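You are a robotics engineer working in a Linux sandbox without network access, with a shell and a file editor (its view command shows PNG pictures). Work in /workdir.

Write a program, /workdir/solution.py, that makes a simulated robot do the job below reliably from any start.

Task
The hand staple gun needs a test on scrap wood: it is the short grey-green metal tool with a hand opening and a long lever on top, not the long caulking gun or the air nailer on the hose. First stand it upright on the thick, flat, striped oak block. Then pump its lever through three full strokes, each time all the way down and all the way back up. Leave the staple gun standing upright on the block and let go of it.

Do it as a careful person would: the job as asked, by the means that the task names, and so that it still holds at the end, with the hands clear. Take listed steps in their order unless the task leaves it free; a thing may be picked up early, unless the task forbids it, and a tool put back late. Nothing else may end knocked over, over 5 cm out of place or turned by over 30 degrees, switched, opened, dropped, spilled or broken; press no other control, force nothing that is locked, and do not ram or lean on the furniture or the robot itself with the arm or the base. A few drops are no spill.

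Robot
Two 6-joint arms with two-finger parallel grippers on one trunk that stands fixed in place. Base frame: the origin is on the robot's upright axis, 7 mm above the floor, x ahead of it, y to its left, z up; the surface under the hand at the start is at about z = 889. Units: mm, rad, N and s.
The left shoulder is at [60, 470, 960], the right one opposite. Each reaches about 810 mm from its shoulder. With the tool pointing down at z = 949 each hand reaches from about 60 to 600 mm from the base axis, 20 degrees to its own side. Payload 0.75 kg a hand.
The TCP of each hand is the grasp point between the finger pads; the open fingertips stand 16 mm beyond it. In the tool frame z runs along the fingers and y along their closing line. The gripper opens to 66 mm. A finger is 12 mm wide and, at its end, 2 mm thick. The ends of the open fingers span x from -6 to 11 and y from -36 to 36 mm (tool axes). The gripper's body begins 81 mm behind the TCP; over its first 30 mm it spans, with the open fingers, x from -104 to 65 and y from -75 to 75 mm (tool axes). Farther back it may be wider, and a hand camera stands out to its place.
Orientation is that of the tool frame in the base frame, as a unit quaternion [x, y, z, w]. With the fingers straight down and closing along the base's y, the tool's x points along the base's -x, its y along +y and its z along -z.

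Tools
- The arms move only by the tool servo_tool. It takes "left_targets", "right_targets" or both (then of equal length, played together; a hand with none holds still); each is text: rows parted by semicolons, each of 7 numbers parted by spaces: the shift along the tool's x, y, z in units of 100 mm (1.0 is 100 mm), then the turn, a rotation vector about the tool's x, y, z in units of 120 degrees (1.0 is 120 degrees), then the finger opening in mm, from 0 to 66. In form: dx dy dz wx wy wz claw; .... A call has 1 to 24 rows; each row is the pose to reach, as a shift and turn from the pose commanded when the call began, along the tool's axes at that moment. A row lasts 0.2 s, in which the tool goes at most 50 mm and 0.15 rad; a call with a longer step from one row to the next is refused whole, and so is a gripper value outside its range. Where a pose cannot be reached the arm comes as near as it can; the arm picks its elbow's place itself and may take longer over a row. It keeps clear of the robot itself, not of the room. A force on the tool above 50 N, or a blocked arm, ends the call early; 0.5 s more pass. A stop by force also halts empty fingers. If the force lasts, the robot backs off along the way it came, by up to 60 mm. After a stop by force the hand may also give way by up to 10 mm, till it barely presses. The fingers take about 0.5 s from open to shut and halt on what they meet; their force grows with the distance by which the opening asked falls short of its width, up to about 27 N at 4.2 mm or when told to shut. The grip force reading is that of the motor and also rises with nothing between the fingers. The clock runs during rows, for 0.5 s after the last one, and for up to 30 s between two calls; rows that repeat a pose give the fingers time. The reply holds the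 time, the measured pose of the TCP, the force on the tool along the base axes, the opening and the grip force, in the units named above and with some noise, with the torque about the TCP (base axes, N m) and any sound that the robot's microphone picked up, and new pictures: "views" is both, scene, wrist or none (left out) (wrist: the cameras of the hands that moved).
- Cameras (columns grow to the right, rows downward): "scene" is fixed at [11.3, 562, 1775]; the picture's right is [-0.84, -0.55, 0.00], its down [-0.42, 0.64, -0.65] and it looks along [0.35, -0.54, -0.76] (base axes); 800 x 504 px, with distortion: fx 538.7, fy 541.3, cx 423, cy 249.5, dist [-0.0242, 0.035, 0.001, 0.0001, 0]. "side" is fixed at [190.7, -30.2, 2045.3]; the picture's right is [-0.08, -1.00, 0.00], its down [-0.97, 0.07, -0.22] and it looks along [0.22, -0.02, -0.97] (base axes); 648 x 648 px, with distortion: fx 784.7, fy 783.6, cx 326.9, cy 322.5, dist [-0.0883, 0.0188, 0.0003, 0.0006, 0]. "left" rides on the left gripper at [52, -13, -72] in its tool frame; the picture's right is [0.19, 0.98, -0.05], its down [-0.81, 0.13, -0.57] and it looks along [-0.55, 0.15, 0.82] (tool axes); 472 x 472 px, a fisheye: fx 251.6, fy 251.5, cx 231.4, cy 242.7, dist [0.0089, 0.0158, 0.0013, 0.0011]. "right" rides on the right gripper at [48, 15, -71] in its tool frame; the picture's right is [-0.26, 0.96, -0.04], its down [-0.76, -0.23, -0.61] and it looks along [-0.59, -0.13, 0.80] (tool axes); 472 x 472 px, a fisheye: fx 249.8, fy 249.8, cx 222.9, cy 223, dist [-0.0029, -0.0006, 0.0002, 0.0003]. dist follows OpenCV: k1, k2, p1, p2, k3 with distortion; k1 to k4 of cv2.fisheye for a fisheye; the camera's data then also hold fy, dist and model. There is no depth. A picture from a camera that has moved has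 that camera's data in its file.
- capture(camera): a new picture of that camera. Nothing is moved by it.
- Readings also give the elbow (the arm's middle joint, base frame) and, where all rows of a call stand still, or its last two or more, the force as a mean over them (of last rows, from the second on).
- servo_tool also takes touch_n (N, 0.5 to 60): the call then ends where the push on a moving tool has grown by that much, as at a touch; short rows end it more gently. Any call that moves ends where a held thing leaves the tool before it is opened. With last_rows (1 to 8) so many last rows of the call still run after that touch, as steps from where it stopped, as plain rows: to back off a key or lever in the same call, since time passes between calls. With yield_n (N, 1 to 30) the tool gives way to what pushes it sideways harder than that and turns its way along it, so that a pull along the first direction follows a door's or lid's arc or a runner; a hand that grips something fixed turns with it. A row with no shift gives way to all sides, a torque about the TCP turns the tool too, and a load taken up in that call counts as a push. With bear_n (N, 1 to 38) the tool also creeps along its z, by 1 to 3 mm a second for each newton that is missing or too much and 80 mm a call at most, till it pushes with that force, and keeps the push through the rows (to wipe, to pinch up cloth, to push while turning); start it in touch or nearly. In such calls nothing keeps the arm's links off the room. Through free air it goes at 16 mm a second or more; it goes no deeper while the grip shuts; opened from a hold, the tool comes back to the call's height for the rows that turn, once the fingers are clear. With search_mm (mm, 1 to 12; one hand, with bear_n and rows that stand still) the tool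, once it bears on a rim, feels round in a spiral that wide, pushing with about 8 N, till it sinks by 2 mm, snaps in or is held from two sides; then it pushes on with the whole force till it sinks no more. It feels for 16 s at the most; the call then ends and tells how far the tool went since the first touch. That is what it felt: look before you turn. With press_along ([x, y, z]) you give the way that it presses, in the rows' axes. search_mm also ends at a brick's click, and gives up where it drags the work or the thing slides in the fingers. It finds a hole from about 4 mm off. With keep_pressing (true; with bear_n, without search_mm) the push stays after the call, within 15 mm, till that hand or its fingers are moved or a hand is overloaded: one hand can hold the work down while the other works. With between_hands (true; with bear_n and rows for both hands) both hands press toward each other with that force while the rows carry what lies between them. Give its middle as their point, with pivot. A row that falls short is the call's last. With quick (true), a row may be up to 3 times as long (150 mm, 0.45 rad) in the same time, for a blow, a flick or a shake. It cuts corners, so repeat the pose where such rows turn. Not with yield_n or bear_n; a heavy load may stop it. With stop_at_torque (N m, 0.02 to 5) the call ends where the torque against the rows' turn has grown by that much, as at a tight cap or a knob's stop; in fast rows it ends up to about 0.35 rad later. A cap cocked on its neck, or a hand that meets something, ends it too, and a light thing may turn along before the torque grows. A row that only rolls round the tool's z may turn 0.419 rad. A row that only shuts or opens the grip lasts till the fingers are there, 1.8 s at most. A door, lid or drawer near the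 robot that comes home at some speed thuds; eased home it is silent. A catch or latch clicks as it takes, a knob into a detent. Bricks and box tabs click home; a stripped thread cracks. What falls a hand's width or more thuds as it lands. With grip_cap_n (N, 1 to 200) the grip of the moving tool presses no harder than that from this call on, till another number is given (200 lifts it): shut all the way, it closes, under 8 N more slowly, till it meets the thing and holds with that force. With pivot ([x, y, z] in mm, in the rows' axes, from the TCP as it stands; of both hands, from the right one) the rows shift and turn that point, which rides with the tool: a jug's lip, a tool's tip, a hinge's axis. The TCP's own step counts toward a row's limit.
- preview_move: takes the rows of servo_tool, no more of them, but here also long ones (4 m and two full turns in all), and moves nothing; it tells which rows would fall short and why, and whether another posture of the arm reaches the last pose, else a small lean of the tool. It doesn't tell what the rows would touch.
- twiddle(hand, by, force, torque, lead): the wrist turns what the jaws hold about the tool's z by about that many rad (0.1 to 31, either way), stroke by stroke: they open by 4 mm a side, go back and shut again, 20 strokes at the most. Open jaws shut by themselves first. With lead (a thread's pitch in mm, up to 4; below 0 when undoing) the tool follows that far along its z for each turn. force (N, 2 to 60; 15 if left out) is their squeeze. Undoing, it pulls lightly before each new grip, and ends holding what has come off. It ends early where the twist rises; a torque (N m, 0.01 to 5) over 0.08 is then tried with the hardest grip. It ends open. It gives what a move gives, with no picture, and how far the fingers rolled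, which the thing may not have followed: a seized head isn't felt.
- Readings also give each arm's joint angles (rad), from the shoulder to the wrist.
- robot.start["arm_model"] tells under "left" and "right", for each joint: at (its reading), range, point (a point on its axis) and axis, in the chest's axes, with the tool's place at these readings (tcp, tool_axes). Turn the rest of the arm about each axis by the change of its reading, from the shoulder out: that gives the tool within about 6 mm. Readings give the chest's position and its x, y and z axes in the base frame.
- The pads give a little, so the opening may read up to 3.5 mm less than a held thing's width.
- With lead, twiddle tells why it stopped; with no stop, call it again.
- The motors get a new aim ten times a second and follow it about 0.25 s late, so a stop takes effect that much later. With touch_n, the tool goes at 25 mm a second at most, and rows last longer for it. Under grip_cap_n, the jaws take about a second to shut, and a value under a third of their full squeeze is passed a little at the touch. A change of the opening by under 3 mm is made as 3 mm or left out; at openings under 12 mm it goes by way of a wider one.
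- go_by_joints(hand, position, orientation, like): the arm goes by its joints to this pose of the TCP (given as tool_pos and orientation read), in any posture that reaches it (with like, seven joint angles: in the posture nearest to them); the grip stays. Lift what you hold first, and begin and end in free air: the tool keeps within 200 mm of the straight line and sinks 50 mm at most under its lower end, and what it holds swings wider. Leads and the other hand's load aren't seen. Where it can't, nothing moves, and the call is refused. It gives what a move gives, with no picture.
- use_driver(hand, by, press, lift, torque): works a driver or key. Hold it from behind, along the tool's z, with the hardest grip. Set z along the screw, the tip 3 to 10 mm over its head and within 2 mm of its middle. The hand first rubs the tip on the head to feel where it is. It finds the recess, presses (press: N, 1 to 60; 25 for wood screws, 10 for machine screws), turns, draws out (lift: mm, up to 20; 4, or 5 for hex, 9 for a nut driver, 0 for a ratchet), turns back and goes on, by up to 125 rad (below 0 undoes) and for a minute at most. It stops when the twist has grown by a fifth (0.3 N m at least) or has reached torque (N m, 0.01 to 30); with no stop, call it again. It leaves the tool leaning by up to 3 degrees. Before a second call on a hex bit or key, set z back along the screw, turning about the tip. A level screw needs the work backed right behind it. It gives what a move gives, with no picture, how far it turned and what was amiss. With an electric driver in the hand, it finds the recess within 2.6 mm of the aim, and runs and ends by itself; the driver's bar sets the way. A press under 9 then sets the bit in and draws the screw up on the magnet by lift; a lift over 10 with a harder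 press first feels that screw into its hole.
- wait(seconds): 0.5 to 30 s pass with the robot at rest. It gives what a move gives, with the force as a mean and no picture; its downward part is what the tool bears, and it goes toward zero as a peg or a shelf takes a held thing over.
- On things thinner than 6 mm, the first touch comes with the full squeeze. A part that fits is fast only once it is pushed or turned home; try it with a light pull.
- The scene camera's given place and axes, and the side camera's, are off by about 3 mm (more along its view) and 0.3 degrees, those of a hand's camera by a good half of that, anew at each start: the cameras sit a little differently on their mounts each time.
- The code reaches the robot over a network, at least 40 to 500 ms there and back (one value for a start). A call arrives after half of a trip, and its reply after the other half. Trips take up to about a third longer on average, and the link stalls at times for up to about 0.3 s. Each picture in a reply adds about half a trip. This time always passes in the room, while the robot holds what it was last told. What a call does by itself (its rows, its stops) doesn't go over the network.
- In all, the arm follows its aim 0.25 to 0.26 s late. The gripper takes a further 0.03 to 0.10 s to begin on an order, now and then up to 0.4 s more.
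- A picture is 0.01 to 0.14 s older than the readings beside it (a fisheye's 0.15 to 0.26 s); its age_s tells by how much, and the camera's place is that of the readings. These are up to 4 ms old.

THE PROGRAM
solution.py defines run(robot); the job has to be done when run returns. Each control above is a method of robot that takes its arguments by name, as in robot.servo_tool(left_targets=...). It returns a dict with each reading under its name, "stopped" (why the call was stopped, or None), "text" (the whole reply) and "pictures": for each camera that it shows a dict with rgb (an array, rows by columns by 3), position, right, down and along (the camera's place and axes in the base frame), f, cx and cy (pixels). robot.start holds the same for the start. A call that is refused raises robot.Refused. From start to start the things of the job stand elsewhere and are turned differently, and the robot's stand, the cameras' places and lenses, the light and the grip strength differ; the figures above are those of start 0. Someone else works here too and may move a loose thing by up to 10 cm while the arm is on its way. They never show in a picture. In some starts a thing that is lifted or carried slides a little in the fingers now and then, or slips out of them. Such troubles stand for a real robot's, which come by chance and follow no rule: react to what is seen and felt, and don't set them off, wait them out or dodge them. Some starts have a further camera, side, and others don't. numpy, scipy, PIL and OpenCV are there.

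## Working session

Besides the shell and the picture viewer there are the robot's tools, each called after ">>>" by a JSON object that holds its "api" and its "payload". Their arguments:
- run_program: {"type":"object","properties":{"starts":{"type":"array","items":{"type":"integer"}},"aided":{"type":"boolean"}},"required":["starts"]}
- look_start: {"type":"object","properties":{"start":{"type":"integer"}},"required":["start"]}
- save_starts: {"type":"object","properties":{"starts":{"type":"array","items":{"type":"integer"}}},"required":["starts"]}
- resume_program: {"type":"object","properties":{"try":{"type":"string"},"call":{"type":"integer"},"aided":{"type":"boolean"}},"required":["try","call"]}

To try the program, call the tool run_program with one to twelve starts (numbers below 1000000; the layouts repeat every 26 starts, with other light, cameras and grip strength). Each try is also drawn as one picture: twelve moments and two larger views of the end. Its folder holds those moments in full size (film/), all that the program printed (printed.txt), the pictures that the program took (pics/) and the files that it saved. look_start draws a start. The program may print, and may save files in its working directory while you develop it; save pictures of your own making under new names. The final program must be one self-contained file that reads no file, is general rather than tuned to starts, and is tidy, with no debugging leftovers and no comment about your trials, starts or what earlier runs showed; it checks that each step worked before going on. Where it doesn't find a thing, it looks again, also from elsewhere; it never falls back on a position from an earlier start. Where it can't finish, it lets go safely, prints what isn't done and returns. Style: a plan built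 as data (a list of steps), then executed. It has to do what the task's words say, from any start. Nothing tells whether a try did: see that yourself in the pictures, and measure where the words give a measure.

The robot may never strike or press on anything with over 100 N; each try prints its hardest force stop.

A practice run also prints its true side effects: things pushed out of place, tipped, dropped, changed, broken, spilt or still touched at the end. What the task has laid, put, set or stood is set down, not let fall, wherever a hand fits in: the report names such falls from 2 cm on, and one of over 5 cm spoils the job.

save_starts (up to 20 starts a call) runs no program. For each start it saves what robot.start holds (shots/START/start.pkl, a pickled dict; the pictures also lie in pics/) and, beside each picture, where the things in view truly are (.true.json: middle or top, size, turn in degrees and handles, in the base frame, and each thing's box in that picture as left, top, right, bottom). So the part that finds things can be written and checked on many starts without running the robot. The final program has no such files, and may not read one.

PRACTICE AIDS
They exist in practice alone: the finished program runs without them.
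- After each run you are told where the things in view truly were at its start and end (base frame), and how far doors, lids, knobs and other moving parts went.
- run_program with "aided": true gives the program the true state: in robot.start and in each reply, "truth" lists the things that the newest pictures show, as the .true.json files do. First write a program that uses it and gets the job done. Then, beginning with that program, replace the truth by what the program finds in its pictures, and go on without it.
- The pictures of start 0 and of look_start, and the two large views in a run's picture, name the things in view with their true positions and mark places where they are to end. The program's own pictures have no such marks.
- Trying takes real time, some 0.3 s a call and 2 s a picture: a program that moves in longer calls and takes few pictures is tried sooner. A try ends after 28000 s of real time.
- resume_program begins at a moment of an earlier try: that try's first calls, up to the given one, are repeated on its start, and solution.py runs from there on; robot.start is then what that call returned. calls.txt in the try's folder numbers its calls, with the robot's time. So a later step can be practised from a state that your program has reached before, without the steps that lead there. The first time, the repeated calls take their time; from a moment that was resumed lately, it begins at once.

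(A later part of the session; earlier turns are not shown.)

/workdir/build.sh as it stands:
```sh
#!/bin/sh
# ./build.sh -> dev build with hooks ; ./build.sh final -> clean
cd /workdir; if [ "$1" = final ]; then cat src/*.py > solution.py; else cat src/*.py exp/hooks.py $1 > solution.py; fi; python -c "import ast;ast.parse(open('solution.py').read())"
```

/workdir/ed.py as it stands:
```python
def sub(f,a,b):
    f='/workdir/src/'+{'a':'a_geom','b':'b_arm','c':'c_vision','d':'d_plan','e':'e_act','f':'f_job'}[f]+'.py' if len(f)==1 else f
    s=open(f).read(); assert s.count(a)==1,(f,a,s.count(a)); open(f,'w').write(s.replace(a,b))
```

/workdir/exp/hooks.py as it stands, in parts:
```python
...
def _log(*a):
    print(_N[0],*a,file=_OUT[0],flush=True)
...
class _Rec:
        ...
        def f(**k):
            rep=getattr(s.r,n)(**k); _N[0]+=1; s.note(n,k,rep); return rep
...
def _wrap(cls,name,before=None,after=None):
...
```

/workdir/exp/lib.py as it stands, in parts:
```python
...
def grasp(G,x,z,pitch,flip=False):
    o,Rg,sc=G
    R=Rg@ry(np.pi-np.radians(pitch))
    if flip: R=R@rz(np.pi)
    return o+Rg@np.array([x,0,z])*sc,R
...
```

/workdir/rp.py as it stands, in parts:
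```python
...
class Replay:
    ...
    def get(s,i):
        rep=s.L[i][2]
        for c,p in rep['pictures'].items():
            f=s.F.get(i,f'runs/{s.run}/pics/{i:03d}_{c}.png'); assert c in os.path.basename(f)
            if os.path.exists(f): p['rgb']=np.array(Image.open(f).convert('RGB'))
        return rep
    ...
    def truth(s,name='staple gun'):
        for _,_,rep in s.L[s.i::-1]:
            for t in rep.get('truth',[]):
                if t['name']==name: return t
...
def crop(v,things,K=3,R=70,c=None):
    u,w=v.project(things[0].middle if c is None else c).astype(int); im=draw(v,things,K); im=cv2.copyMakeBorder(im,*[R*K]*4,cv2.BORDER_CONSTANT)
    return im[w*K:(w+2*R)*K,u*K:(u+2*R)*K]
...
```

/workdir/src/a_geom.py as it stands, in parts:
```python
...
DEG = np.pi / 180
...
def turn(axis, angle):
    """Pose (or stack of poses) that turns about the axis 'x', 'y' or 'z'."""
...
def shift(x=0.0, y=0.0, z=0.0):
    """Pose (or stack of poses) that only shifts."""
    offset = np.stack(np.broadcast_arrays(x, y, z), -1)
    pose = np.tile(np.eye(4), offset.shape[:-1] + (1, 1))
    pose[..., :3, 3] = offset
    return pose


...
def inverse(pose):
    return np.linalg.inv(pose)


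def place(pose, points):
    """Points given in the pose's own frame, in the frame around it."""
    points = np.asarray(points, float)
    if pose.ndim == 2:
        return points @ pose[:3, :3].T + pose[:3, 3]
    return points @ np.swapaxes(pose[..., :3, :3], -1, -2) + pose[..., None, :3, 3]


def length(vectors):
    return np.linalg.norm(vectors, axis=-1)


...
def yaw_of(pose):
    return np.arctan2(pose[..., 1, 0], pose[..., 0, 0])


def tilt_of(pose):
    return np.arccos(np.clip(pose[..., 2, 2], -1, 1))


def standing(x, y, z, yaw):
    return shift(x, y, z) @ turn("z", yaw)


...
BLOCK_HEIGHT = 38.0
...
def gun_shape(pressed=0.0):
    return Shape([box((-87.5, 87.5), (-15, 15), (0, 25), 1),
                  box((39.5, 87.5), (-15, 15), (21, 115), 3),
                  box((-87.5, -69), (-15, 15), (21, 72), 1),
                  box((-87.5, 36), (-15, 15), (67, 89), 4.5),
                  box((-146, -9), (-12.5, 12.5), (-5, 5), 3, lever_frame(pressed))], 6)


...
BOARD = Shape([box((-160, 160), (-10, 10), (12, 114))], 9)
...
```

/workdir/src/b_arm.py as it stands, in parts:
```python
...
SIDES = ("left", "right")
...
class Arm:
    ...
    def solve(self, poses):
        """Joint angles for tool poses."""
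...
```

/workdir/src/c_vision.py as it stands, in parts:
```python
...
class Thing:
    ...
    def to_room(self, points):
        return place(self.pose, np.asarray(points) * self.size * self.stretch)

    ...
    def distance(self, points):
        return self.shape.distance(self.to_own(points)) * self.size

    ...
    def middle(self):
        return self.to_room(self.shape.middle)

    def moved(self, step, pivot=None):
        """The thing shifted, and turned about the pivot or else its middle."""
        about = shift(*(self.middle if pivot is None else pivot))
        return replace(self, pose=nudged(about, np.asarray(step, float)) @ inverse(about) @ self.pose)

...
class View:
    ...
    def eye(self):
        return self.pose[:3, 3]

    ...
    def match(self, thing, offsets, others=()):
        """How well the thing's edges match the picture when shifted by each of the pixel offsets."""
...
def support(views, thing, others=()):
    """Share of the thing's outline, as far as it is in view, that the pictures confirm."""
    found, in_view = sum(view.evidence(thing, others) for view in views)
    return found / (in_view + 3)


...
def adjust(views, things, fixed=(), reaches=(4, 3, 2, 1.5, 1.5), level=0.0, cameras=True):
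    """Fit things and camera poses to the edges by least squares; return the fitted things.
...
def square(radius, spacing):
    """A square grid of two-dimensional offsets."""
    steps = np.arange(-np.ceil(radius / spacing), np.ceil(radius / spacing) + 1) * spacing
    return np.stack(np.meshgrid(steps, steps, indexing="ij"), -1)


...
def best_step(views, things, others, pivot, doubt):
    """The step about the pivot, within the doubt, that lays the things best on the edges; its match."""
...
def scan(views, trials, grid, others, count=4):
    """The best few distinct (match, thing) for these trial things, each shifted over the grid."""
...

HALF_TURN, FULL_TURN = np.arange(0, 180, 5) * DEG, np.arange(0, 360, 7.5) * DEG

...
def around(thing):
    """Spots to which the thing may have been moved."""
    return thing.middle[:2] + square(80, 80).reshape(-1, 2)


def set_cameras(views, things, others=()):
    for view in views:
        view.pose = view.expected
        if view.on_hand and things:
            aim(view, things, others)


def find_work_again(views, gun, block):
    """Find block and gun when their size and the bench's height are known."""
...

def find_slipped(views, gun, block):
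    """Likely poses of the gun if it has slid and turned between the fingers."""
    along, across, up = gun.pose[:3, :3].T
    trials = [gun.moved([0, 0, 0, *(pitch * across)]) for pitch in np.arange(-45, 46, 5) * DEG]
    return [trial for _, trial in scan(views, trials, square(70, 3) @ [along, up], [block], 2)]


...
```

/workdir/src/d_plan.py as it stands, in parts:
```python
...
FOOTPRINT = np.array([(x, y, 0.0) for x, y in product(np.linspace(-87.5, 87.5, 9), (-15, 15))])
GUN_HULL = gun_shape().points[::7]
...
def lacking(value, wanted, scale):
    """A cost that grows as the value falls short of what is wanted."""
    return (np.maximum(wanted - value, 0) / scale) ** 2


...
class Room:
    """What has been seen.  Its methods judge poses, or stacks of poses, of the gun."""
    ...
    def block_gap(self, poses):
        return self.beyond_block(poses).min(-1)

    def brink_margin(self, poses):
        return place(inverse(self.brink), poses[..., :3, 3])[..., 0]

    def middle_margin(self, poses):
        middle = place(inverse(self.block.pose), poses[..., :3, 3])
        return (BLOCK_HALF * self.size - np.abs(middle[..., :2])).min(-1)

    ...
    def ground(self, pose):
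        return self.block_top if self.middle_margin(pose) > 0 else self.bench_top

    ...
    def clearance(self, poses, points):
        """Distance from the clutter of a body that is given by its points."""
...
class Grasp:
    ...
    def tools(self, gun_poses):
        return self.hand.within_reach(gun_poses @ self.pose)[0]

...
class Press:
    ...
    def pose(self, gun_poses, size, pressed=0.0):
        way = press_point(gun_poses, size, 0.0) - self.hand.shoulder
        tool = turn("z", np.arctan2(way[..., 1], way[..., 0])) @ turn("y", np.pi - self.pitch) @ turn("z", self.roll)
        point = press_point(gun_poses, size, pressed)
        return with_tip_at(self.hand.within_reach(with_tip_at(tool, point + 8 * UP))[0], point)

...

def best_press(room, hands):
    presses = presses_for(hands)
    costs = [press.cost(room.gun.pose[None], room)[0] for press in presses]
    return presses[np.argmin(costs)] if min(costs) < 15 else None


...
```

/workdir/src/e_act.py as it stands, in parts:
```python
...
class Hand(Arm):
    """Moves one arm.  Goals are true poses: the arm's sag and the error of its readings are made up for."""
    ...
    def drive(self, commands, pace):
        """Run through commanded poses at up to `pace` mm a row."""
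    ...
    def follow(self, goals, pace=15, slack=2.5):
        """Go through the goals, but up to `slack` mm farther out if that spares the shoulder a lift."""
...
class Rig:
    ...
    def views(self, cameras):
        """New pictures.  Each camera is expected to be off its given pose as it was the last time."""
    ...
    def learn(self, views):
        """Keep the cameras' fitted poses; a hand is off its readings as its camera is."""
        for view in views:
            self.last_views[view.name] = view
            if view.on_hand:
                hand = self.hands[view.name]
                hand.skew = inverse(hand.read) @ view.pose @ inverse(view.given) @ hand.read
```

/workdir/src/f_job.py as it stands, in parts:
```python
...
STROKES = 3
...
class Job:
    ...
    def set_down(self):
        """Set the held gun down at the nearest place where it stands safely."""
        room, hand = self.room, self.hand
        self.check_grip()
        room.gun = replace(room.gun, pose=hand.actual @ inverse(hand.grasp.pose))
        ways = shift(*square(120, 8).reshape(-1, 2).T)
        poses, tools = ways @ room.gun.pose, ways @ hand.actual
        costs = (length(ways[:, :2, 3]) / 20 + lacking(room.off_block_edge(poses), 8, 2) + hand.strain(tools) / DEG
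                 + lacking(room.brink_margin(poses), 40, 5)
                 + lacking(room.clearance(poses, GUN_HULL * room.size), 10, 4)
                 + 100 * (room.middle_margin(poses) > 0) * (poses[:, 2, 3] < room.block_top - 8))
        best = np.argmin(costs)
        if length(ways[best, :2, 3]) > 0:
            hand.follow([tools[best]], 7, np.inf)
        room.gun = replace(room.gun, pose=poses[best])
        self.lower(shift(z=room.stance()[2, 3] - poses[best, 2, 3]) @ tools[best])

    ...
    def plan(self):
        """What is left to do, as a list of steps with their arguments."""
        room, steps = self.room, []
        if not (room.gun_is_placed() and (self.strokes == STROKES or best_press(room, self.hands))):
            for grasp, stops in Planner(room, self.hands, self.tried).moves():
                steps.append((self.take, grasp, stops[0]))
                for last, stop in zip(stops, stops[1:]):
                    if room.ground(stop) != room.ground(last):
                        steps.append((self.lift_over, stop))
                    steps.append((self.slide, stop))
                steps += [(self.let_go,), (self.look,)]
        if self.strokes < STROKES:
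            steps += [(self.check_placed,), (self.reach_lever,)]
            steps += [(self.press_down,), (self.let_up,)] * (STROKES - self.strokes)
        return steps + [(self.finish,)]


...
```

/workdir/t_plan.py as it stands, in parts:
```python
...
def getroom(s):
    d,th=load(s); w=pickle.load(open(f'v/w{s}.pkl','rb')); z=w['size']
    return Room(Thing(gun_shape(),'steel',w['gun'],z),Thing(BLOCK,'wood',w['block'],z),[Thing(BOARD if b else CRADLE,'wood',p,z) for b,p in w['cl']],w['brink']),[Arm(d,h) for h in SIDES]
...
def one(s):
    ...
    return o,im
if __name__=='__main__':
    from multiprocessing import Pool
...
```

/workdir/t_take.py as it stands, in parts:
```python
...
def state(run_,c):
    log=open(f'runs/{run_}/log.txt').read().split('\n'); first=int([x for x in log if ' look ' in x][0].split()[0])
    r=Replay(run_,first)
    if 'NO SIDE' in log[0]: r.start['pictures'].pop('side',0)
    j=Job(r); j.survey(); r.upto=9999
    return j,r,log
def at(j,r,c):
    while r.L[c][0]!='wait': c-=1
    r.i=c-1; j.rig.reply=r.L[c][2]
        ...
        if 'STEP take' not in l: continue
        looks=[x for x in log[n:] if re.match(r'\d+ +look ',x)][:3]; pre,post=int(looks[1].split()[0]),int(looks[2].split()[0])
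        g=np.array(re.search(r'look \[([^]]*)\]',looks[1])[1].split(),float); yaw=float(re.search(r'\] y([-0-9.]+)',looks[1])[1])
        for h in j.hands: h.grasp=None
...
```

```bash
cd /workdir && python - <<'E'
from ed import *
sub('c',"np.arange(0, 180, 5) * DEG","np.arange(-90, 90, 5) * DEG")
sub('f',"""        poses, tools = ways @ room.gun.pose, ways @ hand.actual
""","""        poses, tools = ways @ room.gun.pose, ways @ hand.actual
        aloft = room.gun.to_room(FOOTPRINT)[:, 2].min() > room.ground(room.gun.pose) + 8
""")
sub('f',"""                 + lacking(room.brink_margin(poses), 40, 5)
""","""                 + lacking(room.brink_margin(poses), 40, 5)
                 + lacking(hand.solve(tools)[:, 1], hand.solve(hand.actual)[1], 0.4 * DEG) * aloft
""")
sub('f',"hand.follow([tools[best]], 7, np.inf)","hand.follow([tools[best]], 7)")
E
cat > exp/drop.py <<'E'


# ---- a slip-out, made by opening the fingers for a moment during the lift
_Q={}
def _lo(j,*a):
    if 'left' not in _Q:
        s=int(j.rig.robot.start['pictures']['scene']['cx']*100); c=np.random.default_rng(s); _Q['left']=c.uniform(-70,35); _Q['job']=j
_wrap(Job,'lift_over',before=_lo)
_f0=Hand.follow
def _follow(h,goals,*a,**k):
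    j=_Q.get('job')
    if j and h.grasp:
        m=j.room.middle_margin(np.array(goals)@inverse(h.grasp.pose))
        if m.max()>_Q['left']:
            n=np.argmax(m>_Q['left'])+1; _Q['job']=None; _f0(h,goals[:n],*a,**k)
            _log('!! DROP at margin %d'%m[n-1]); h.opening=40; h.drive([h.command]*3,10); h.opening=0; h.drive([h.command]*3,10); return
    _f0(h,goals,*a,**k)
Hand.follow=_follow
E
./build.sh exp/drop.py
```

```text
(no output)
```

>>> {"api": "run_program", "payload": {"starts": [652,656,663,664,665,667,674,661], "aided": true}}

```text
start 652: the program ran to its end; ended at 268 s after 218 calls; force stops 0; side effects: none; picture: runs/032_start652/film.png
truly, at the start (base frame, mm): staple gun middle [515.0, 303.0, 849.0], turned -96.0 degrees; oak worktop offcut middle [451.0, -31.0, 813.0], turned 107.0 degrees; staple gun lever middle [518.0, 329.0, 920.0], turned to -0.0 degrees (shut 0.0, open 24.0); nozzle cap middle [477.0, 433.0, 820.0], turned -2.0 degrees
truly, at the end (base frame, mm): staple gun middle [451.0, -26.0, 884.0], turned 132.0 degrees; oak worktop offcut middle [451.0, -31.0, 813.0], turned 107.0 degrees; staple gun lever middle [468.0, -45.0, 955.0], turned to -0.0 degrees (shut 0.0, open 24.0)
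truly, parts that move: staple gun lever turns from 0 (shut) to 24 (open) degrees: -0 at the start, -0 to 24 on the way, -0 at the end; work light battery release button slides from 0 (shut) to 3 (open) mm: -0 at the start, -0 to -0 on the way, -0 at the end; marking bench drawer slides from 0 (shut) to 297 (open) mm: 0 at the start, 0 to 0 on the way, 0 at the end; caulking gun trigger turns from 0 (shut) to 24 (open) degrees: -0 at the start, -0 to -0 on the way, -0 at the end; nailer safety nose slides from 0 (shut) to 7 (open) mm: -0 at the start, -0 to -0 on the way, -0 at the end; iron heat dial turns from 0 (shut) to 270 (open) degrees: 0 at the start, 0 to 0 on the way, 0 at the end; nailer trigger slides from 0 (shut) to 6 (open) mm: -0 at the start, -0 to -0 on the way, -0 at the end; nailer magazine slides from 0 (shut) to 102 (open) mm: 0 at the start, 0 to 0 on the way, 0 at the end
58 !! DROP at margin -45

start 656: the program ran to its end; ended at 916 s after 317 calls; force stops 0; side effects: stapler tipped; stapler was dropped, not set down; staple gun was let fall 7 cm into its place; picture: runs/032_start656/film.png
truly, at the start (base frame, mm): staple gun middle [535.0, 210.0, 969.0], turned 152.0 degrees; oak worktop offcut middle [436.0, -141.0, 932.0], turned -100.0 degrees; staple gun lever middle [559.0, 197.0, 1044.0], turned to -0.0 degrees (shut 0.0, open 24.0)
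truly, at the end (base frame, mm): staple gun middle [446.0, 43.0, 945.0], turned 162.0 degrees; oak worktop offcut middle [436.0, -141.0, 932.0], turned -100.0 degrees; staple gun lever middle [449.0, -33.0, 968.0], turned to -0.0 degrees (shut 0.0, open 24.0); caulking gun middle [562.0, 600.0, 934.0], turned 28.0 degrees
truly, parts that move: staple gun lever turns from 0 (shut) to 24 (open) degrees: -0 at the start, -0 to -0 on the way, -0 at the end; caulking gun rod slides from 0 (shut) to 132 (open) mm: 0 at the start, 0 to 0 on the way, 0 at the end; caulking gun trigger turns from 0 (shut) to 24 (open) degrees: -0 at the start, -0 to -0 on the way, -0 at the end; nailer safety nose slides from 0 (shut) to 8 (open) mm: -0 at the start, -0 to -0 on the way, -0 at the end; marking bench drawer slides from 0 (shut) to 312 (open) mm: 0 at the start, 0 to 0 on the way, 0 at the end; nailer trigger slides from 0 (shut) to 7 (open) mm: -0 at the start, -0 to -0 on the way, -0 at the end; nailer magazine slides from 0 (shut) to 107 (open) mm: 0 at the start, 0 to 0 on the way, 0 at the end; nailer magazine catch slides from 0 (shut) to 3 (open) mm: -0 at the start, -0 to -0 on the way, -0 at the end
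Not done: the staple gun and the oak block were not both found. The staple gun was not seen standing on the block; 0 of 3 strokes were made.
54 !! DROP at margin -35 / 56 lift_over gun is not in the hand / 56 set_down gun is not in the hand / 56 set_down gun is not in the hand / 56 set_down gun is not in the hand / 62 look gun or the block is not where it was / 101 survey gun and the oak block were not both f / 137 survey gun and the oak block were not both f / 173 survey gun and the oak block were not both f / 209 survey gun and the o

start 663: the program ran to its end; ended at 269 s after 254 calls; force stops 0; side effects: none; picture: runs/032_start663/film.png
truly, at the start (base frame, mm): staple gun middle [490.0, 433.0, 1055.0], turned 178.0 degrees; oak worktop offcut middle [449.0, -65.0, 1014.0], turned 100.0 degrees; staple gun lever middle [519.0, 432.0, 1135.0], turned to -0.0 degrees (shut 0.0, open 24.0); nozzle cap middle [579.0, 623.0, 1022.0], turned 40.0 degrees; caulking gun middle [501.0, 794.0, 1016.0], turned 40.0 degrees; plywood shelf middle [710.0, 478.0, 1064.0], turned -93.0 degrees; shelf cradle middle [710.0, 478.0, 1028.0], turned -93.0 degrees
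truly, at the end (base frame, mm): staple gun middle [422.0, -75.0, 1094.0], turned 102.0 degrees; oak worktop offcut middle [449.0, -66.0, 1014.0], turned 100.0 degrees; staple gun lever middle [428.0, -103.0, 1175.0], turned to -0.0 degrees (shut 0.0, open 24.0)
truly, parts that move: staple gun lever turns from 0 (shut) to 24 (open) degrees: -0 at the start, -0 to 24 on the way, -0 at the end; caulking gun rod slides from 0 (shut) to 142 (open) mm: 0 at the start, 0 to 0 on the way, 0 at the end; caulking gun trigger turns from 0 (shut) to 24 (open) degrees: -0 at the start, -0 to -0 on the way, -0 at the end; work light battery release button slides from 0 (shut) to 3 (open) mm: -0 at the start, -0 to -0 on the way, -0 at the end; marking bench drawer slides from 0 (shut) to 336 (open) mm: 0 at the start, 0 to 0 on the way, 0 at the end; nailer safety nose slides from 0 (shut) to 8 (open) mm: -0 at the start, -0 to -0 on the way, -0 at the end; nailer trigger slides from 0 (shut) to 7 (open) mm: -0 at the start, -0 to -0 on the way, -0 at the end; nailer magazine slides from 0 (shut) to 115 (open) mm: 0 at the start, 0 to 0 on the way, 0 at the end
64 !! DROP at margin -24

start 664: the program ran to its end; ended at 285 s after 213 calls; force stops 0; side effects: none; picture: runs/032_start664/film.png
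truly, at the start (base frame, mm): staple gun middle [551.0, 302.0, 854.0], turned 52.0 degrees; oak worktop offcut middle [448.0, -43.0, 817.0], turned -66.0 degrees; staple gun lever middle [534.0, 281.0, 928.0], turned to -0.0 degrees (shut 0.0, open 24.0); nozzle cap middle [551.0, 445.0, 825.0], turned 6.0 degrees
truly, at the end (base frame, mm): staple gun middle [441.0, -50.0, 891.0], turned 116.0 degrees; oak worktop offcut middle [449.0, -42.0, 817.0], turned -65.0 degrees; staple gun lever middle [452.0, -74.0, 965.0], turned to -0.0 degrees (shut 0.0, open 24.0)
truly, parts that move: staple gun lever turns from 0 (shut) to 24 (open) degrees: -0 at the start, -0 to 24 on the way, -0 at the end; work light battery release button slides from 0 (shut) to 3 (open) mm: -0 at the start, -0 to -0 on the way, -0 at the end; marking bench drawer slides from 0 (shut) to 308 (open) mm: 0 at the start, 0 to 0 on the way, 0 at the end; iron heat dial turns from 0 (shut) to 270 (open) degrees: 0 at the start, 0 to 0 on the way, 0 at the end; caulking gun trigger turns from 0 (shut) to 24 (open) degrees: -0 at the start, -0 to -0 on the way, -0 at the end; nailer safety nose slides from 0 (shut) to 8 (open) mm: -0 at the start, -0 to -0 on the way, -0 at the end; nailer trigger slides from 0 (shut) to 7 (open) mm: -0 at the start, -0 to -0 on the way, -0 at the end; nailer magazine slides from 0 (shut) to 106 (open) mm: 0 at the start, 0 to 0 on the way, 0 at the end
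61 !! DROP at margin 38

start 665: the program ran to its end; ended at 225 s after 194 calls; force stops 0; side effects: none; picture: runs/032_start665/film.png
truly, at the start (base frame, mm): 
truly, at the end (base frame, mm): staple gun middle [428.0, -442.0, 1073.0], turned 161.0 degrees; oak worktop offcut middle [440.0, -457.0, 992.0], turned 125.0 degrees; staple gun lever middle [455.0, -452.0, 1154.0], turned to -0.0 degrees (shut 0.0, open 24.0); caulking gun middle [556.0, 399.0, 994.0], turned 24.0 degrees; caulking gun rod middle [414.0, 605.0, 1000.0], slid to 0.0 (shut 0.0, open 143.0); caulking gun trigger middle [535.0, 509.0, 992.0], turned to -0.0 degrees (shut 0.0, open 24.0); nailer safety nose middle [620.0, -360.0, 1004.0], slid to -0.0 (shut 0.0, open 8.0)
truly, parts that move: staple gun lever turns from 0 (shut) to 24 (open) degrees: -0 at the start, -0 to 24 on the way, -0 at the end; caulking gun rod slides from 0 (shut) to 143 (open) mm: 0 at the start, 0 to 0 on the way, 0 at the end; caulking gun trigger turns from 0 (shut) to 24 (open) degrees: -0 at the start, -0 to -0 on the way, -0 at the end; nailer safety nose slides from 0 (shut) to 8 (open) mm: -0 at the start, -0 to -0 on the way, -0 at the end; marking bench drawer slides from 0 (shut) to 339 (open) mm: 0 at the start, 0 to 0 on the way, 0 at the end; nailer trigger slides from 0 (shut) to 7 (open) mm: -0 at the start, -0 to -0 on the way, -0 at the end; nailer magazine slides from 0 (shut) to 117 (open) mm: 0 at the start, 0 to 0 on the way, 0 at the end; nailer magazine catch slides from 0 (shut) to 3 (open) mm: -0 at the start, -0 to -0 on the way, -0 at the end
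53 !! DROP at margin -1

start 667: the program ran to its end; ended at 869 s after 311 calls; force stops 0; side effects: stapler tipped; stapler was dropped, not set down; staple gun was let fall 9 cm into its place; picture: runs/032_start667/film.png
truly, at the start (base frame, mm): staple gun middle [505.0, 235.0, 834.0], turned -57.0 degrees; oak worktop offcut middle [501.0, -65.0, 798.0], turned -95.0 degrees; staple gun lever middle [491.0, 256.0, 904.0], turned to -0.0 degrees (shut 0.0, open 24.0); nailer safety nose middle [624.0, -133.0, 808.0], slid to -0.0 (shut 0.0, open 7.0)
truly, at the end (base frame, mm): staple gun middle [540.0, 182.0, 794.0], turned -41.0 degrees; oak worktop offcut middle [501.0, -65.0, 798.0], turned -95.0 degrees; staple gun lever middle [567.0, 252.0, 794.0], turned to -0.0 degrees (shut 0.0, open 24.0)
truly, parts that move: staple gun lever turns from 0 (shut) to 24 (open) degrees: -0 at the start, -0 to -0 on the way, -0 at the end; nailer safety nose slides from 0 (shut) to 7 (open) mm: -0 at the start, -0 to -0 on the way, -0 at the end; nailer magazine slides from 0 (shut) to 101 (open) mm: 0 at the start, 0 to 0 on the way, 0 at the end; nailer magazine catch slides from 0 (shut) to 3 (open) mm: -0 at the start, -0 to -0 on the way, -0 at the end; marking bench drawer slides from 0 (shut) to 294 (open) mm: 0 at the start, 0 to 0 on the way, 0 at the end; caulking gun trigger turns from 0 (shut) to 24 (open) degrees: -0 at the start, -0 to -0 on the way, -0 at the end; nailer trigger slides from 0 (shut) to 6 (open) mm: -0 at the start, -0 to -0 on the way, -0 at the end
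Not done: the staple gun and the oak block were not both found. The staple gun was not seen standing on the block; 0 of 3 strokes were made.
46 !! DROP at margin -60 / 48 lift_over gun is not in the hand / 48 set_down gun is not in the hand / 48 set_down gun is not in the hand / 48 set_down gun is not in the hand / 54 look gun or the block is not where it was / 95 survey gun and the oak block were not both fo / 131 survey gun and the oak block were not both f / 167 survey gun and the oak block were not both f / 203 survey gun and the o

start 674: the program ran to its end; ended at 258 s after 191 calls; force stops 0; side effects: none; picture: runs/032_start674/film.png
truly, at the start (base frame, mm): staple gun middle [406.0, 206.0, 976.0], turned -129.0 degrees; oak worktop offcut middle [381.0, -158.0, 935.0], turned 92.0 degrees; staple gun lever middle [424.0, 228.0, 1059.0], turned to -0.0 degrees (shut 0.0, open 24.0); nozzle cap middle [556.0, 451.0, 943.0], turned -9.0 degrees; nailer magazine middle [609.0, -297.0, 957.0], slid to 0.0 (shut 0.0, open 118.0); nailer magazine catch middle [644.0, -369.0, 957.0], slid to -0.0 (shut 0.0, open 3.0); caulking gun middle [636.0, 626.0, 937.0], turned -9.0 degrees
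truly, at the end (base frame, mm): staple gun middle [376.0, -128.0, 1017.0], turned 140.0 degrees; oak worktop offcut middle [381.0, -158.0, 935.0], turned 92.0 degrees; staple gun lever middle [399.0, -147.0, 1100.0], turned to -0.0 degrees (shut 0.0, open 24.0); nozzle cap middle [556.0, 451.0, 943.0], turned -9.0 degrees
truly, parts that move: staple gun lever turns from 0 (shut) to 24 (open) degrees: -0 at the start, -0 to 24 on the way, -0 at the end; nailer magazine slides from 0 (shut) to 118 (open) mm: 0 at the start, 0 to 0 on the way, 0 at the end; nailer magazine catch slides from 0 (shut) to 3 (open) mm: -0 at the start, -0 to -0 on the way, -0 at the end; nailer safety nose slides from 0 (shut) to 9 (open) mm: -0 at the start, -0 to -0 on the way, -0 at the end; nailer trigger slides from 0 (shut) to 8 (open) mm: -0 at the start, -0 to -0 on the way, -0 at the end; air coupler collar slides from 0 (shut) to 6 (open) mm: -0 at the start, -0 to -0 on the way, -0 at the end; samples bench drawer slides from 0 (shut) to 345 (open) mm: 0 at the start, 0 to 0 on the way, 0 at the end
47 !! DROP at margin 22

start 661: the program ran to its end; ended at 418 s after 296 calls; force stops 0; side effects: none; picture: runs/032_start661/film.png
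truly, at the start (base frame, mm): staple gun middle [620.0, 208.0, 920.0], turned 88.0 degrees; oak worktop offcut middle [503.0, -86.0, 884.0], turned -94.0 degrees; staple gun lever middle [620.0, 182.0, 991.0], turned to -0.0 degrees (shut 0.0, open 24.0); caulking gun rod middle [463.0, 712.0, 890.0], slid to 0.0 (shut 0.0, open 126.0); caulking gun middle [588.0, 531.0, 885.0], turned 24.0 degrees; caulking gun trigger middle [569.0, 628.0, 883.0], turned to -0.0 degrees (shut 0.0, open 24.0)
truly, at the end (base frame, mm): staple gun middle [477.0, -70.0, 955.0], turned 103.0 degrees; oak worktop offcut middle [503.0, -86.0, 884.0], turned -94.0 degrees; staple gun lever middle [483.0, -95.0, 1026.0], turned to -0.0 degrees (shut 0.0, open 24.0)
truly, parts that move: staple gun lever turns from 0 (shut) to 24 (open) degrees: -0 at the start, -0 to 24 on the way, -0 at the end; caulking gun rod slides from 0 (shut) to 126 (open) mm: 0 at the start, 0 to 0 on the way, 0 at the end; caulking gun trigger turns from 0 (shut) to 24 (open) degrees: -0 at the start, -0 to -0 on the way, -0 at the end; iron heat dial turns from 0 (shut) to 270 (open) degrees: 0 at the start, 0 to 0 on the way, 0 at the end; marking bench drawer slides from 0 (shut) to 298 (open) mm: 0 at the start, 0 to 0 on the way, 0 at the end; nailer safety nose slides from 0 (shut) to 7 (open) mm: -0 at the start, -0 to -0 on the way, -0 at the end; nailer trigger slides from 0 (shut) to 7 (open) mm: -0 at the start, -0 to -0 on the way, -0 at the end; nailer magazine slides from 0 (shut) to 103 (open) mm: 0 at the start, 0 to 0 on the way, 0 at the end
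78 !! DROP at margin -4 / 104 lift_over gun does not get clear over the bl
```

```bash
cd /workdir && ./build.sh final
cat > t_syn.py <<'E'
from t_plan import *
import t_plan
def synth(n):
    r=np.random.default_rng(n); room,hands=getroom(n%26); B=room.brink
    for _ in range(500):
        o,_h=getroom(int(r.integers(26))) if _%20==0 else (o,0)
        rel=place(inverse(o.brink),o.gun.pose[:3,3]); own=place(inverse(B),room.gun.pose[:3,3])
        p=place(B,[rel[0]*room.size/o.size+r.normal()*10,own[1]+r.normal()*30,0])
        g=replace(room.gun,pose=standing(*p[:2],room.bench_top,r.uniform(-3.14,3.14)))
        if room.block_gap(g.pose)>25 and room.clearance(g.pose,GUN_HULL*room.size)>20 and place(inverse(B),g.to_room(FOOTPRINT))[:,0].min()>5: break
    else: g=room.gun
    T=shift(r.normal()*15,r.normal()*40,r.normal()*15); mv=lambda t:replace(t,pose=T@t.pose)
    return Room(mv(g),mv(room.block),[mv(c) for c in room.clutter],T@B),hands
def run1(n):
    rh=synth(n); g0=t_plan.getroom; t_plan.getroom=lambda s:rh
    try: o,im=one(0)
    finally: t_plan.getroom=g0
    room=rh[0]; cv2.putText(im,str(n),(5,20),0,0.6,(0,0,0),2)
    return n,'%d L%d g%d,%d y%d b%d,%d z%d'%(n,n%26,*room.gun.pose[:2,3],yaw_of(room.gun.pose)/DEG,*room.block.pose[:3,3])+o[1:],im
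if __name__=='__main__':
    from multiprocessing import Pool
    import re
    N=range(*map(int,sys.argv[1].split('-'))) if '-' in sys.argv[1] else map(int,sys.argv[1:]); bad=[]; k=0
    with open('v/syn.txt','w') as f:
      for n,o,im in Pool(2).imap(run1,N):
        k+=1; print(o,file=f,flush=True); c=[float(x) for x in re.findall(r'(?:/c|cr)([0-9.]+|inf)',o)]
        if 'FAIL' in o or max(c)>8 or '-' not in sys.argv[1]: print(o[:230]); bad.append(im)
    print(k,len(bad))
    if bad: bad=(bad+[bad[0]*0]*2)[:min(9,(len(bad)+2)//3*3)]; cv2.imwrite('v/a.png',np.vstack([np.hstack(bad[i:i+3]) for i in range(0,len(bad),3)]))
E
python - <<'E'
from t_plan import *
for s in range(26):
    r,_=getroom(s); f=lambda p:place(inverse(r.brink),p[:3,3])[:2].round().astype(int)
    print(s,'brink%d a%d'%(-inverse(r.brink)[0,3],yaw_of(r.brink)/DEG),'g',*f(r.gun.pose),'b',f(r.block.pose)[0],end=' | ')
E
time python t_syn.py 0-104
```

```text
0 brink320 a-5 g 199 344 b 103 | 1 brink406 a2 g 118 285 b 132 | 2 brink352 a5 g 189 332 b 92 | 3 brink369 a-7 g 245 299 b 122 | 4 brink381 a1 g 187 214 b 142 | 5 brink324 a4 g 195 372 b 106 | 6 brink341 a1 g 196 350 b 91 | 7 brink323 a-3 g 136 306 b 126 | 8 brink401 a0 g 171 342 b 87 | 9 brink562 a-2 g 129 430 b 136 | 10 brink349 a-3 g 109 371 b 103 | 11 brink387 a2 g 243 283 b 115 | 12 brink369 a-4 g 223 375 b 118 | 13 brink332 a5 g 198 491 b 108 | 14 brink367 a2 g 203 337 b 87 | 15 brink313 a1 g 100 457 b 115 | 16 brink386 a0 g 95 364 b 118 | 17 brink362 a-1 g 132 302 b 136 | 18 brink301 a-4 g 221 362 b 114 | 19 brink347 a-6 g 175 322 b 119 | 20 brink323 a1 g 226 380 b 145 | 21 brink404 a3 g 104 298 b 131 | 22 brink387 a-4 g 256 359 b 131 | 23 brink394 a-1 g 245 427 b 123 | 24 brink295 a-5 g 91 366 b 102 | 25 brink361 a5 g 158 327 b 106 | multiprocessing.pool.RemoteTraceback: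 
"""
Traceback (most recent call last):
  File "/workdir/t_syn.py", line 16, in run1
    try: o,im=one(0)
              ~~~^^^
  File "/workdir/t_plan.py", line 35, in one
    o+=f' | m{room.block_margin(here):.0f} press {p.hand.side[0]} {p.pitch/DEG:.0f} {p.roll/DEG:.0f} c{p.cost(here[None],room)[0]:.1f}'
                                                  ^^^^^^
AttributeError: 'NoneType' object has no attribute 'hand'
"""

The above exception was the direct cause of the following exception:

Traceback (most recent call last):
  File "/workdir/t_syn.py", line 25, in <module>
    for n,o,im in Pool(2).imap(run1,N):
                  ~~~~~~~~~~~~^^^^^^^^
AttributeError: 'NoneType' object has no attribute 'hand'

real	0m37.788s
user	1m11.075s
sys	0m0.557s
```

```bash
cd /workdir && python - <<'E'
from ed import *
sub('d',"""def best_press(room, hands):""","""def best_press(room, hands, most_cost=60):""")
sub('d',"if min(costs) < 15 else None","if min(costs) < most_cost else None")
sub('f',"self.strokes == STROKES or best_press(room, self.hands))","self.strokes == STROKES or best_press(room, self.hands, 15))")
E
time python t_syn.py 0-104
```

```text
35 L9 g762,211 y-143 b677,-235 z963: 7s | L x67 p-68 d97 ln24 cr15.3 s278/c5.2/t12 | R x66 p-72 d143 ln0 cr0.0 s47/c0.4/t0 | R x19 p-72 d176 ln0 cr0.4 s20/c0.6/t0 H259/c1.4/t0 | m12 press r 0 90 c6.0
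48 L22 g676,141 y-104 b514,-218 z858: 9s | L x-75 p60f d102 ln31 cr19.1 s221/c5.9/t15 | R x11 p-40 d185 ln0 cr0.0 H225/c0.8/t0 s87/c0.3/t0 | m44 press r 24 0 c1.4
61 L9 g698,155 y75 b707,-257 z947: FAIL
104 3
real	6m48.308s
user	12m51.936s
sys	0m3.834s
```

```bash
cd /workdir && grep -E '^(9|87) ' v/syn.txt | cut -c1-250; grep -E 'ln(1[5-9]|2[0-9]|3[0-9])' v/syn.txt | cut -c1-110; grep -c -E 'ln([5-9]|1[0-4]) ' v/syn.txt
```

```text
9 L9 g697,150 y99 b708,-230 z980: 6s | L x66 p-69f d99 ln10 cr0.1 s191/c1.6/t5 | R x67 p-67 d101 ln17 cr1.0 s69/c2.3/t10 | R x20 p-64 d155 ln0 cr0.0 H168/c0.9/t2 s46/c0.2/t0 | R x66 p-64f d225 ln0 cr0.0 s118/c0.7/t2 | m24 press r 66 -90 c18.2
87 L9 g655,267 y-71 b678,-211 z966: 6s | L x-75 p72 d153 ln0 cr0.0 s277/c3.3/t3 | R x-32 p71 d102 ln8 cr0.3 s58/c0.8/t5 H155/c0.6/t0 s51/c0.2/t0 | m12 press r 54 0 c2.0
9 L9 g697,150 y99 b708,-230 z980: 6s | L x66 p-69f d99 ln10 cr0.1 s191/c1.6/t5 | R x67 p-67 d101 ln17 cr1.0 s6
35 L9 g762,211 y-143 b677,-235 z963: 7s | L x67 p-68 d97 ln24 cr15.3 s278/c5.2/t12 | R x66 p-72 d143 ln0 cr0.0
48 L22 g676,141 y-104 b514,-218 z858: 9s | L x-75 p60f d102 ln31 cr19.1 s221/c5.9/t15 | R x11 p-40 d185 ln0 cr
3
```

```bash
cd /workdir
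python - <<'E'
from ed import *
sub('c','''def find_slipped(views, gun, block):''','''def find_fallen(views, gun, block):
    """Find the gun if it lies on its side or leans on the block's edge."""
    set_cameras(views, [block])
    block, = adjust(views, [block])
    trials = []
    for roll, pitch in product(np.array([0, 70, 90, 110, -70, -90, -110]) * DEG, (0, 15 * DEG, -15 * DEG)):
        trial = replace(gun, shape=gun_shape(), pose=turn("y", pitch) @ turn("x", roll), loose=True)
        rest = block.pose[2, 3] - trial.to_room(trial.shape.points)[:, 2].min()
        for spot, angle in product(around(gun), FULL_TURN):
            on_block = block.distance(np.r_[spot, block.middle[2]]) < 40
            for height in [rest, rest + BLOCK_HEIGHT * block.size][:1 + (on_block and pitch == 0)]:
                trials.append(trial.moved([*(spot - trial.middle[:2]), height, 0, 0, angle]))
    fitted = []
    for _, trial in scan(views, trials, square(45, 3) @ np.eye(2, 3), [block], 8):
        trial = trial.moved(best_step(views, [trial], [block], trial.middle, np.repeat([6, 6 * DEG], 3))[0])
        fitted += adjust(views, [trial], [block], cameras=False)
    return adjust(views, [max(fitted, key=lambda trial: support(views, trial, [block])), block])


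def find_slipped(views, gun, block):''')
E
cat > t_fall.py <<'E'
from t_take import *
def fallen(run_,nth=0):
    j,r,log=state(run_,0)
    last=[l for l in log if 'SETBACK in survey' in l][nth]; c=int(last.split()[0])
    pre=[l for l in log if re.match(r'\d+ +look ',l) and int(l.split()[0])<=c][-1]
    g=np.array(re.search(r'look \[([^]]*)\]',pre)[1].split(),float); yaw=float(re.search(r'\] y([-0-9.]+)',pre)[1])
    j.room.gun=replace(j.room.gun,pose=standing(*g,yaw*DEG))
    W=[i for i in range(c) if r.L[i][0]=='wait'][-6:]
    at(j,r,W[0]); V=j.rig.views(j.rig.fixed_cameras); at(j,r,W[1]); V+=j.rig.views(SIDES)
    t0=time.time(); g0,b=find_work_again(V,j.room.gun,j.room.block); s0=support(V,g0,[b]); t1=time.time()
    g,b=find_fallen(V,j.room.gun,b); t=r.truth()
    print(run_,W[1],'upright sup %.2f %ds'%(s0,t1-t0),'fallen sup %.2f %ds'%(support(V,g,[b]),time.time()-t1),'err',g.to_room([0,0,57.5])-t['centre'],g.to_room([-27.5,0,133.7])-r.truth('staple gun lever')['centre'],'tilt %.0f'%(tilt_of(g.pose)/DEG),t.get('tilt'),'off',(g.middle-j.room.gun.middle).round())
    j.room=replace(j.room,gun=g,block=b); j.rig.learn(V)
    pickle.dump(dict(gun=g.pose,size=g.size,block=b.pose,cl=[(c.shape is BOARD,c.pose) for c in j.room.clutter],brink=j.room.brink,start=int(run_.split('start')[1])%26),open(f'v/f{run_}.pkl','wb'))
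    return np.hstack([cv2.resize(crop(v,[g],3,int(v.picture['f']*150/length(v.eye-g.middle))),(240,240),interpolation=cv2.INTER_AREA) for v in (V+V)[:4]])
if __name__=='__main__':
    from multiprocessing import Pool
    cv2.imwrite('v/a.png',np.vstack(Pool(2).map(fallen,sys.argv[1:])))
E
python t_fall.py 032_start656 032_start667 025_start373 024_start271
```

```text
(no output)
```

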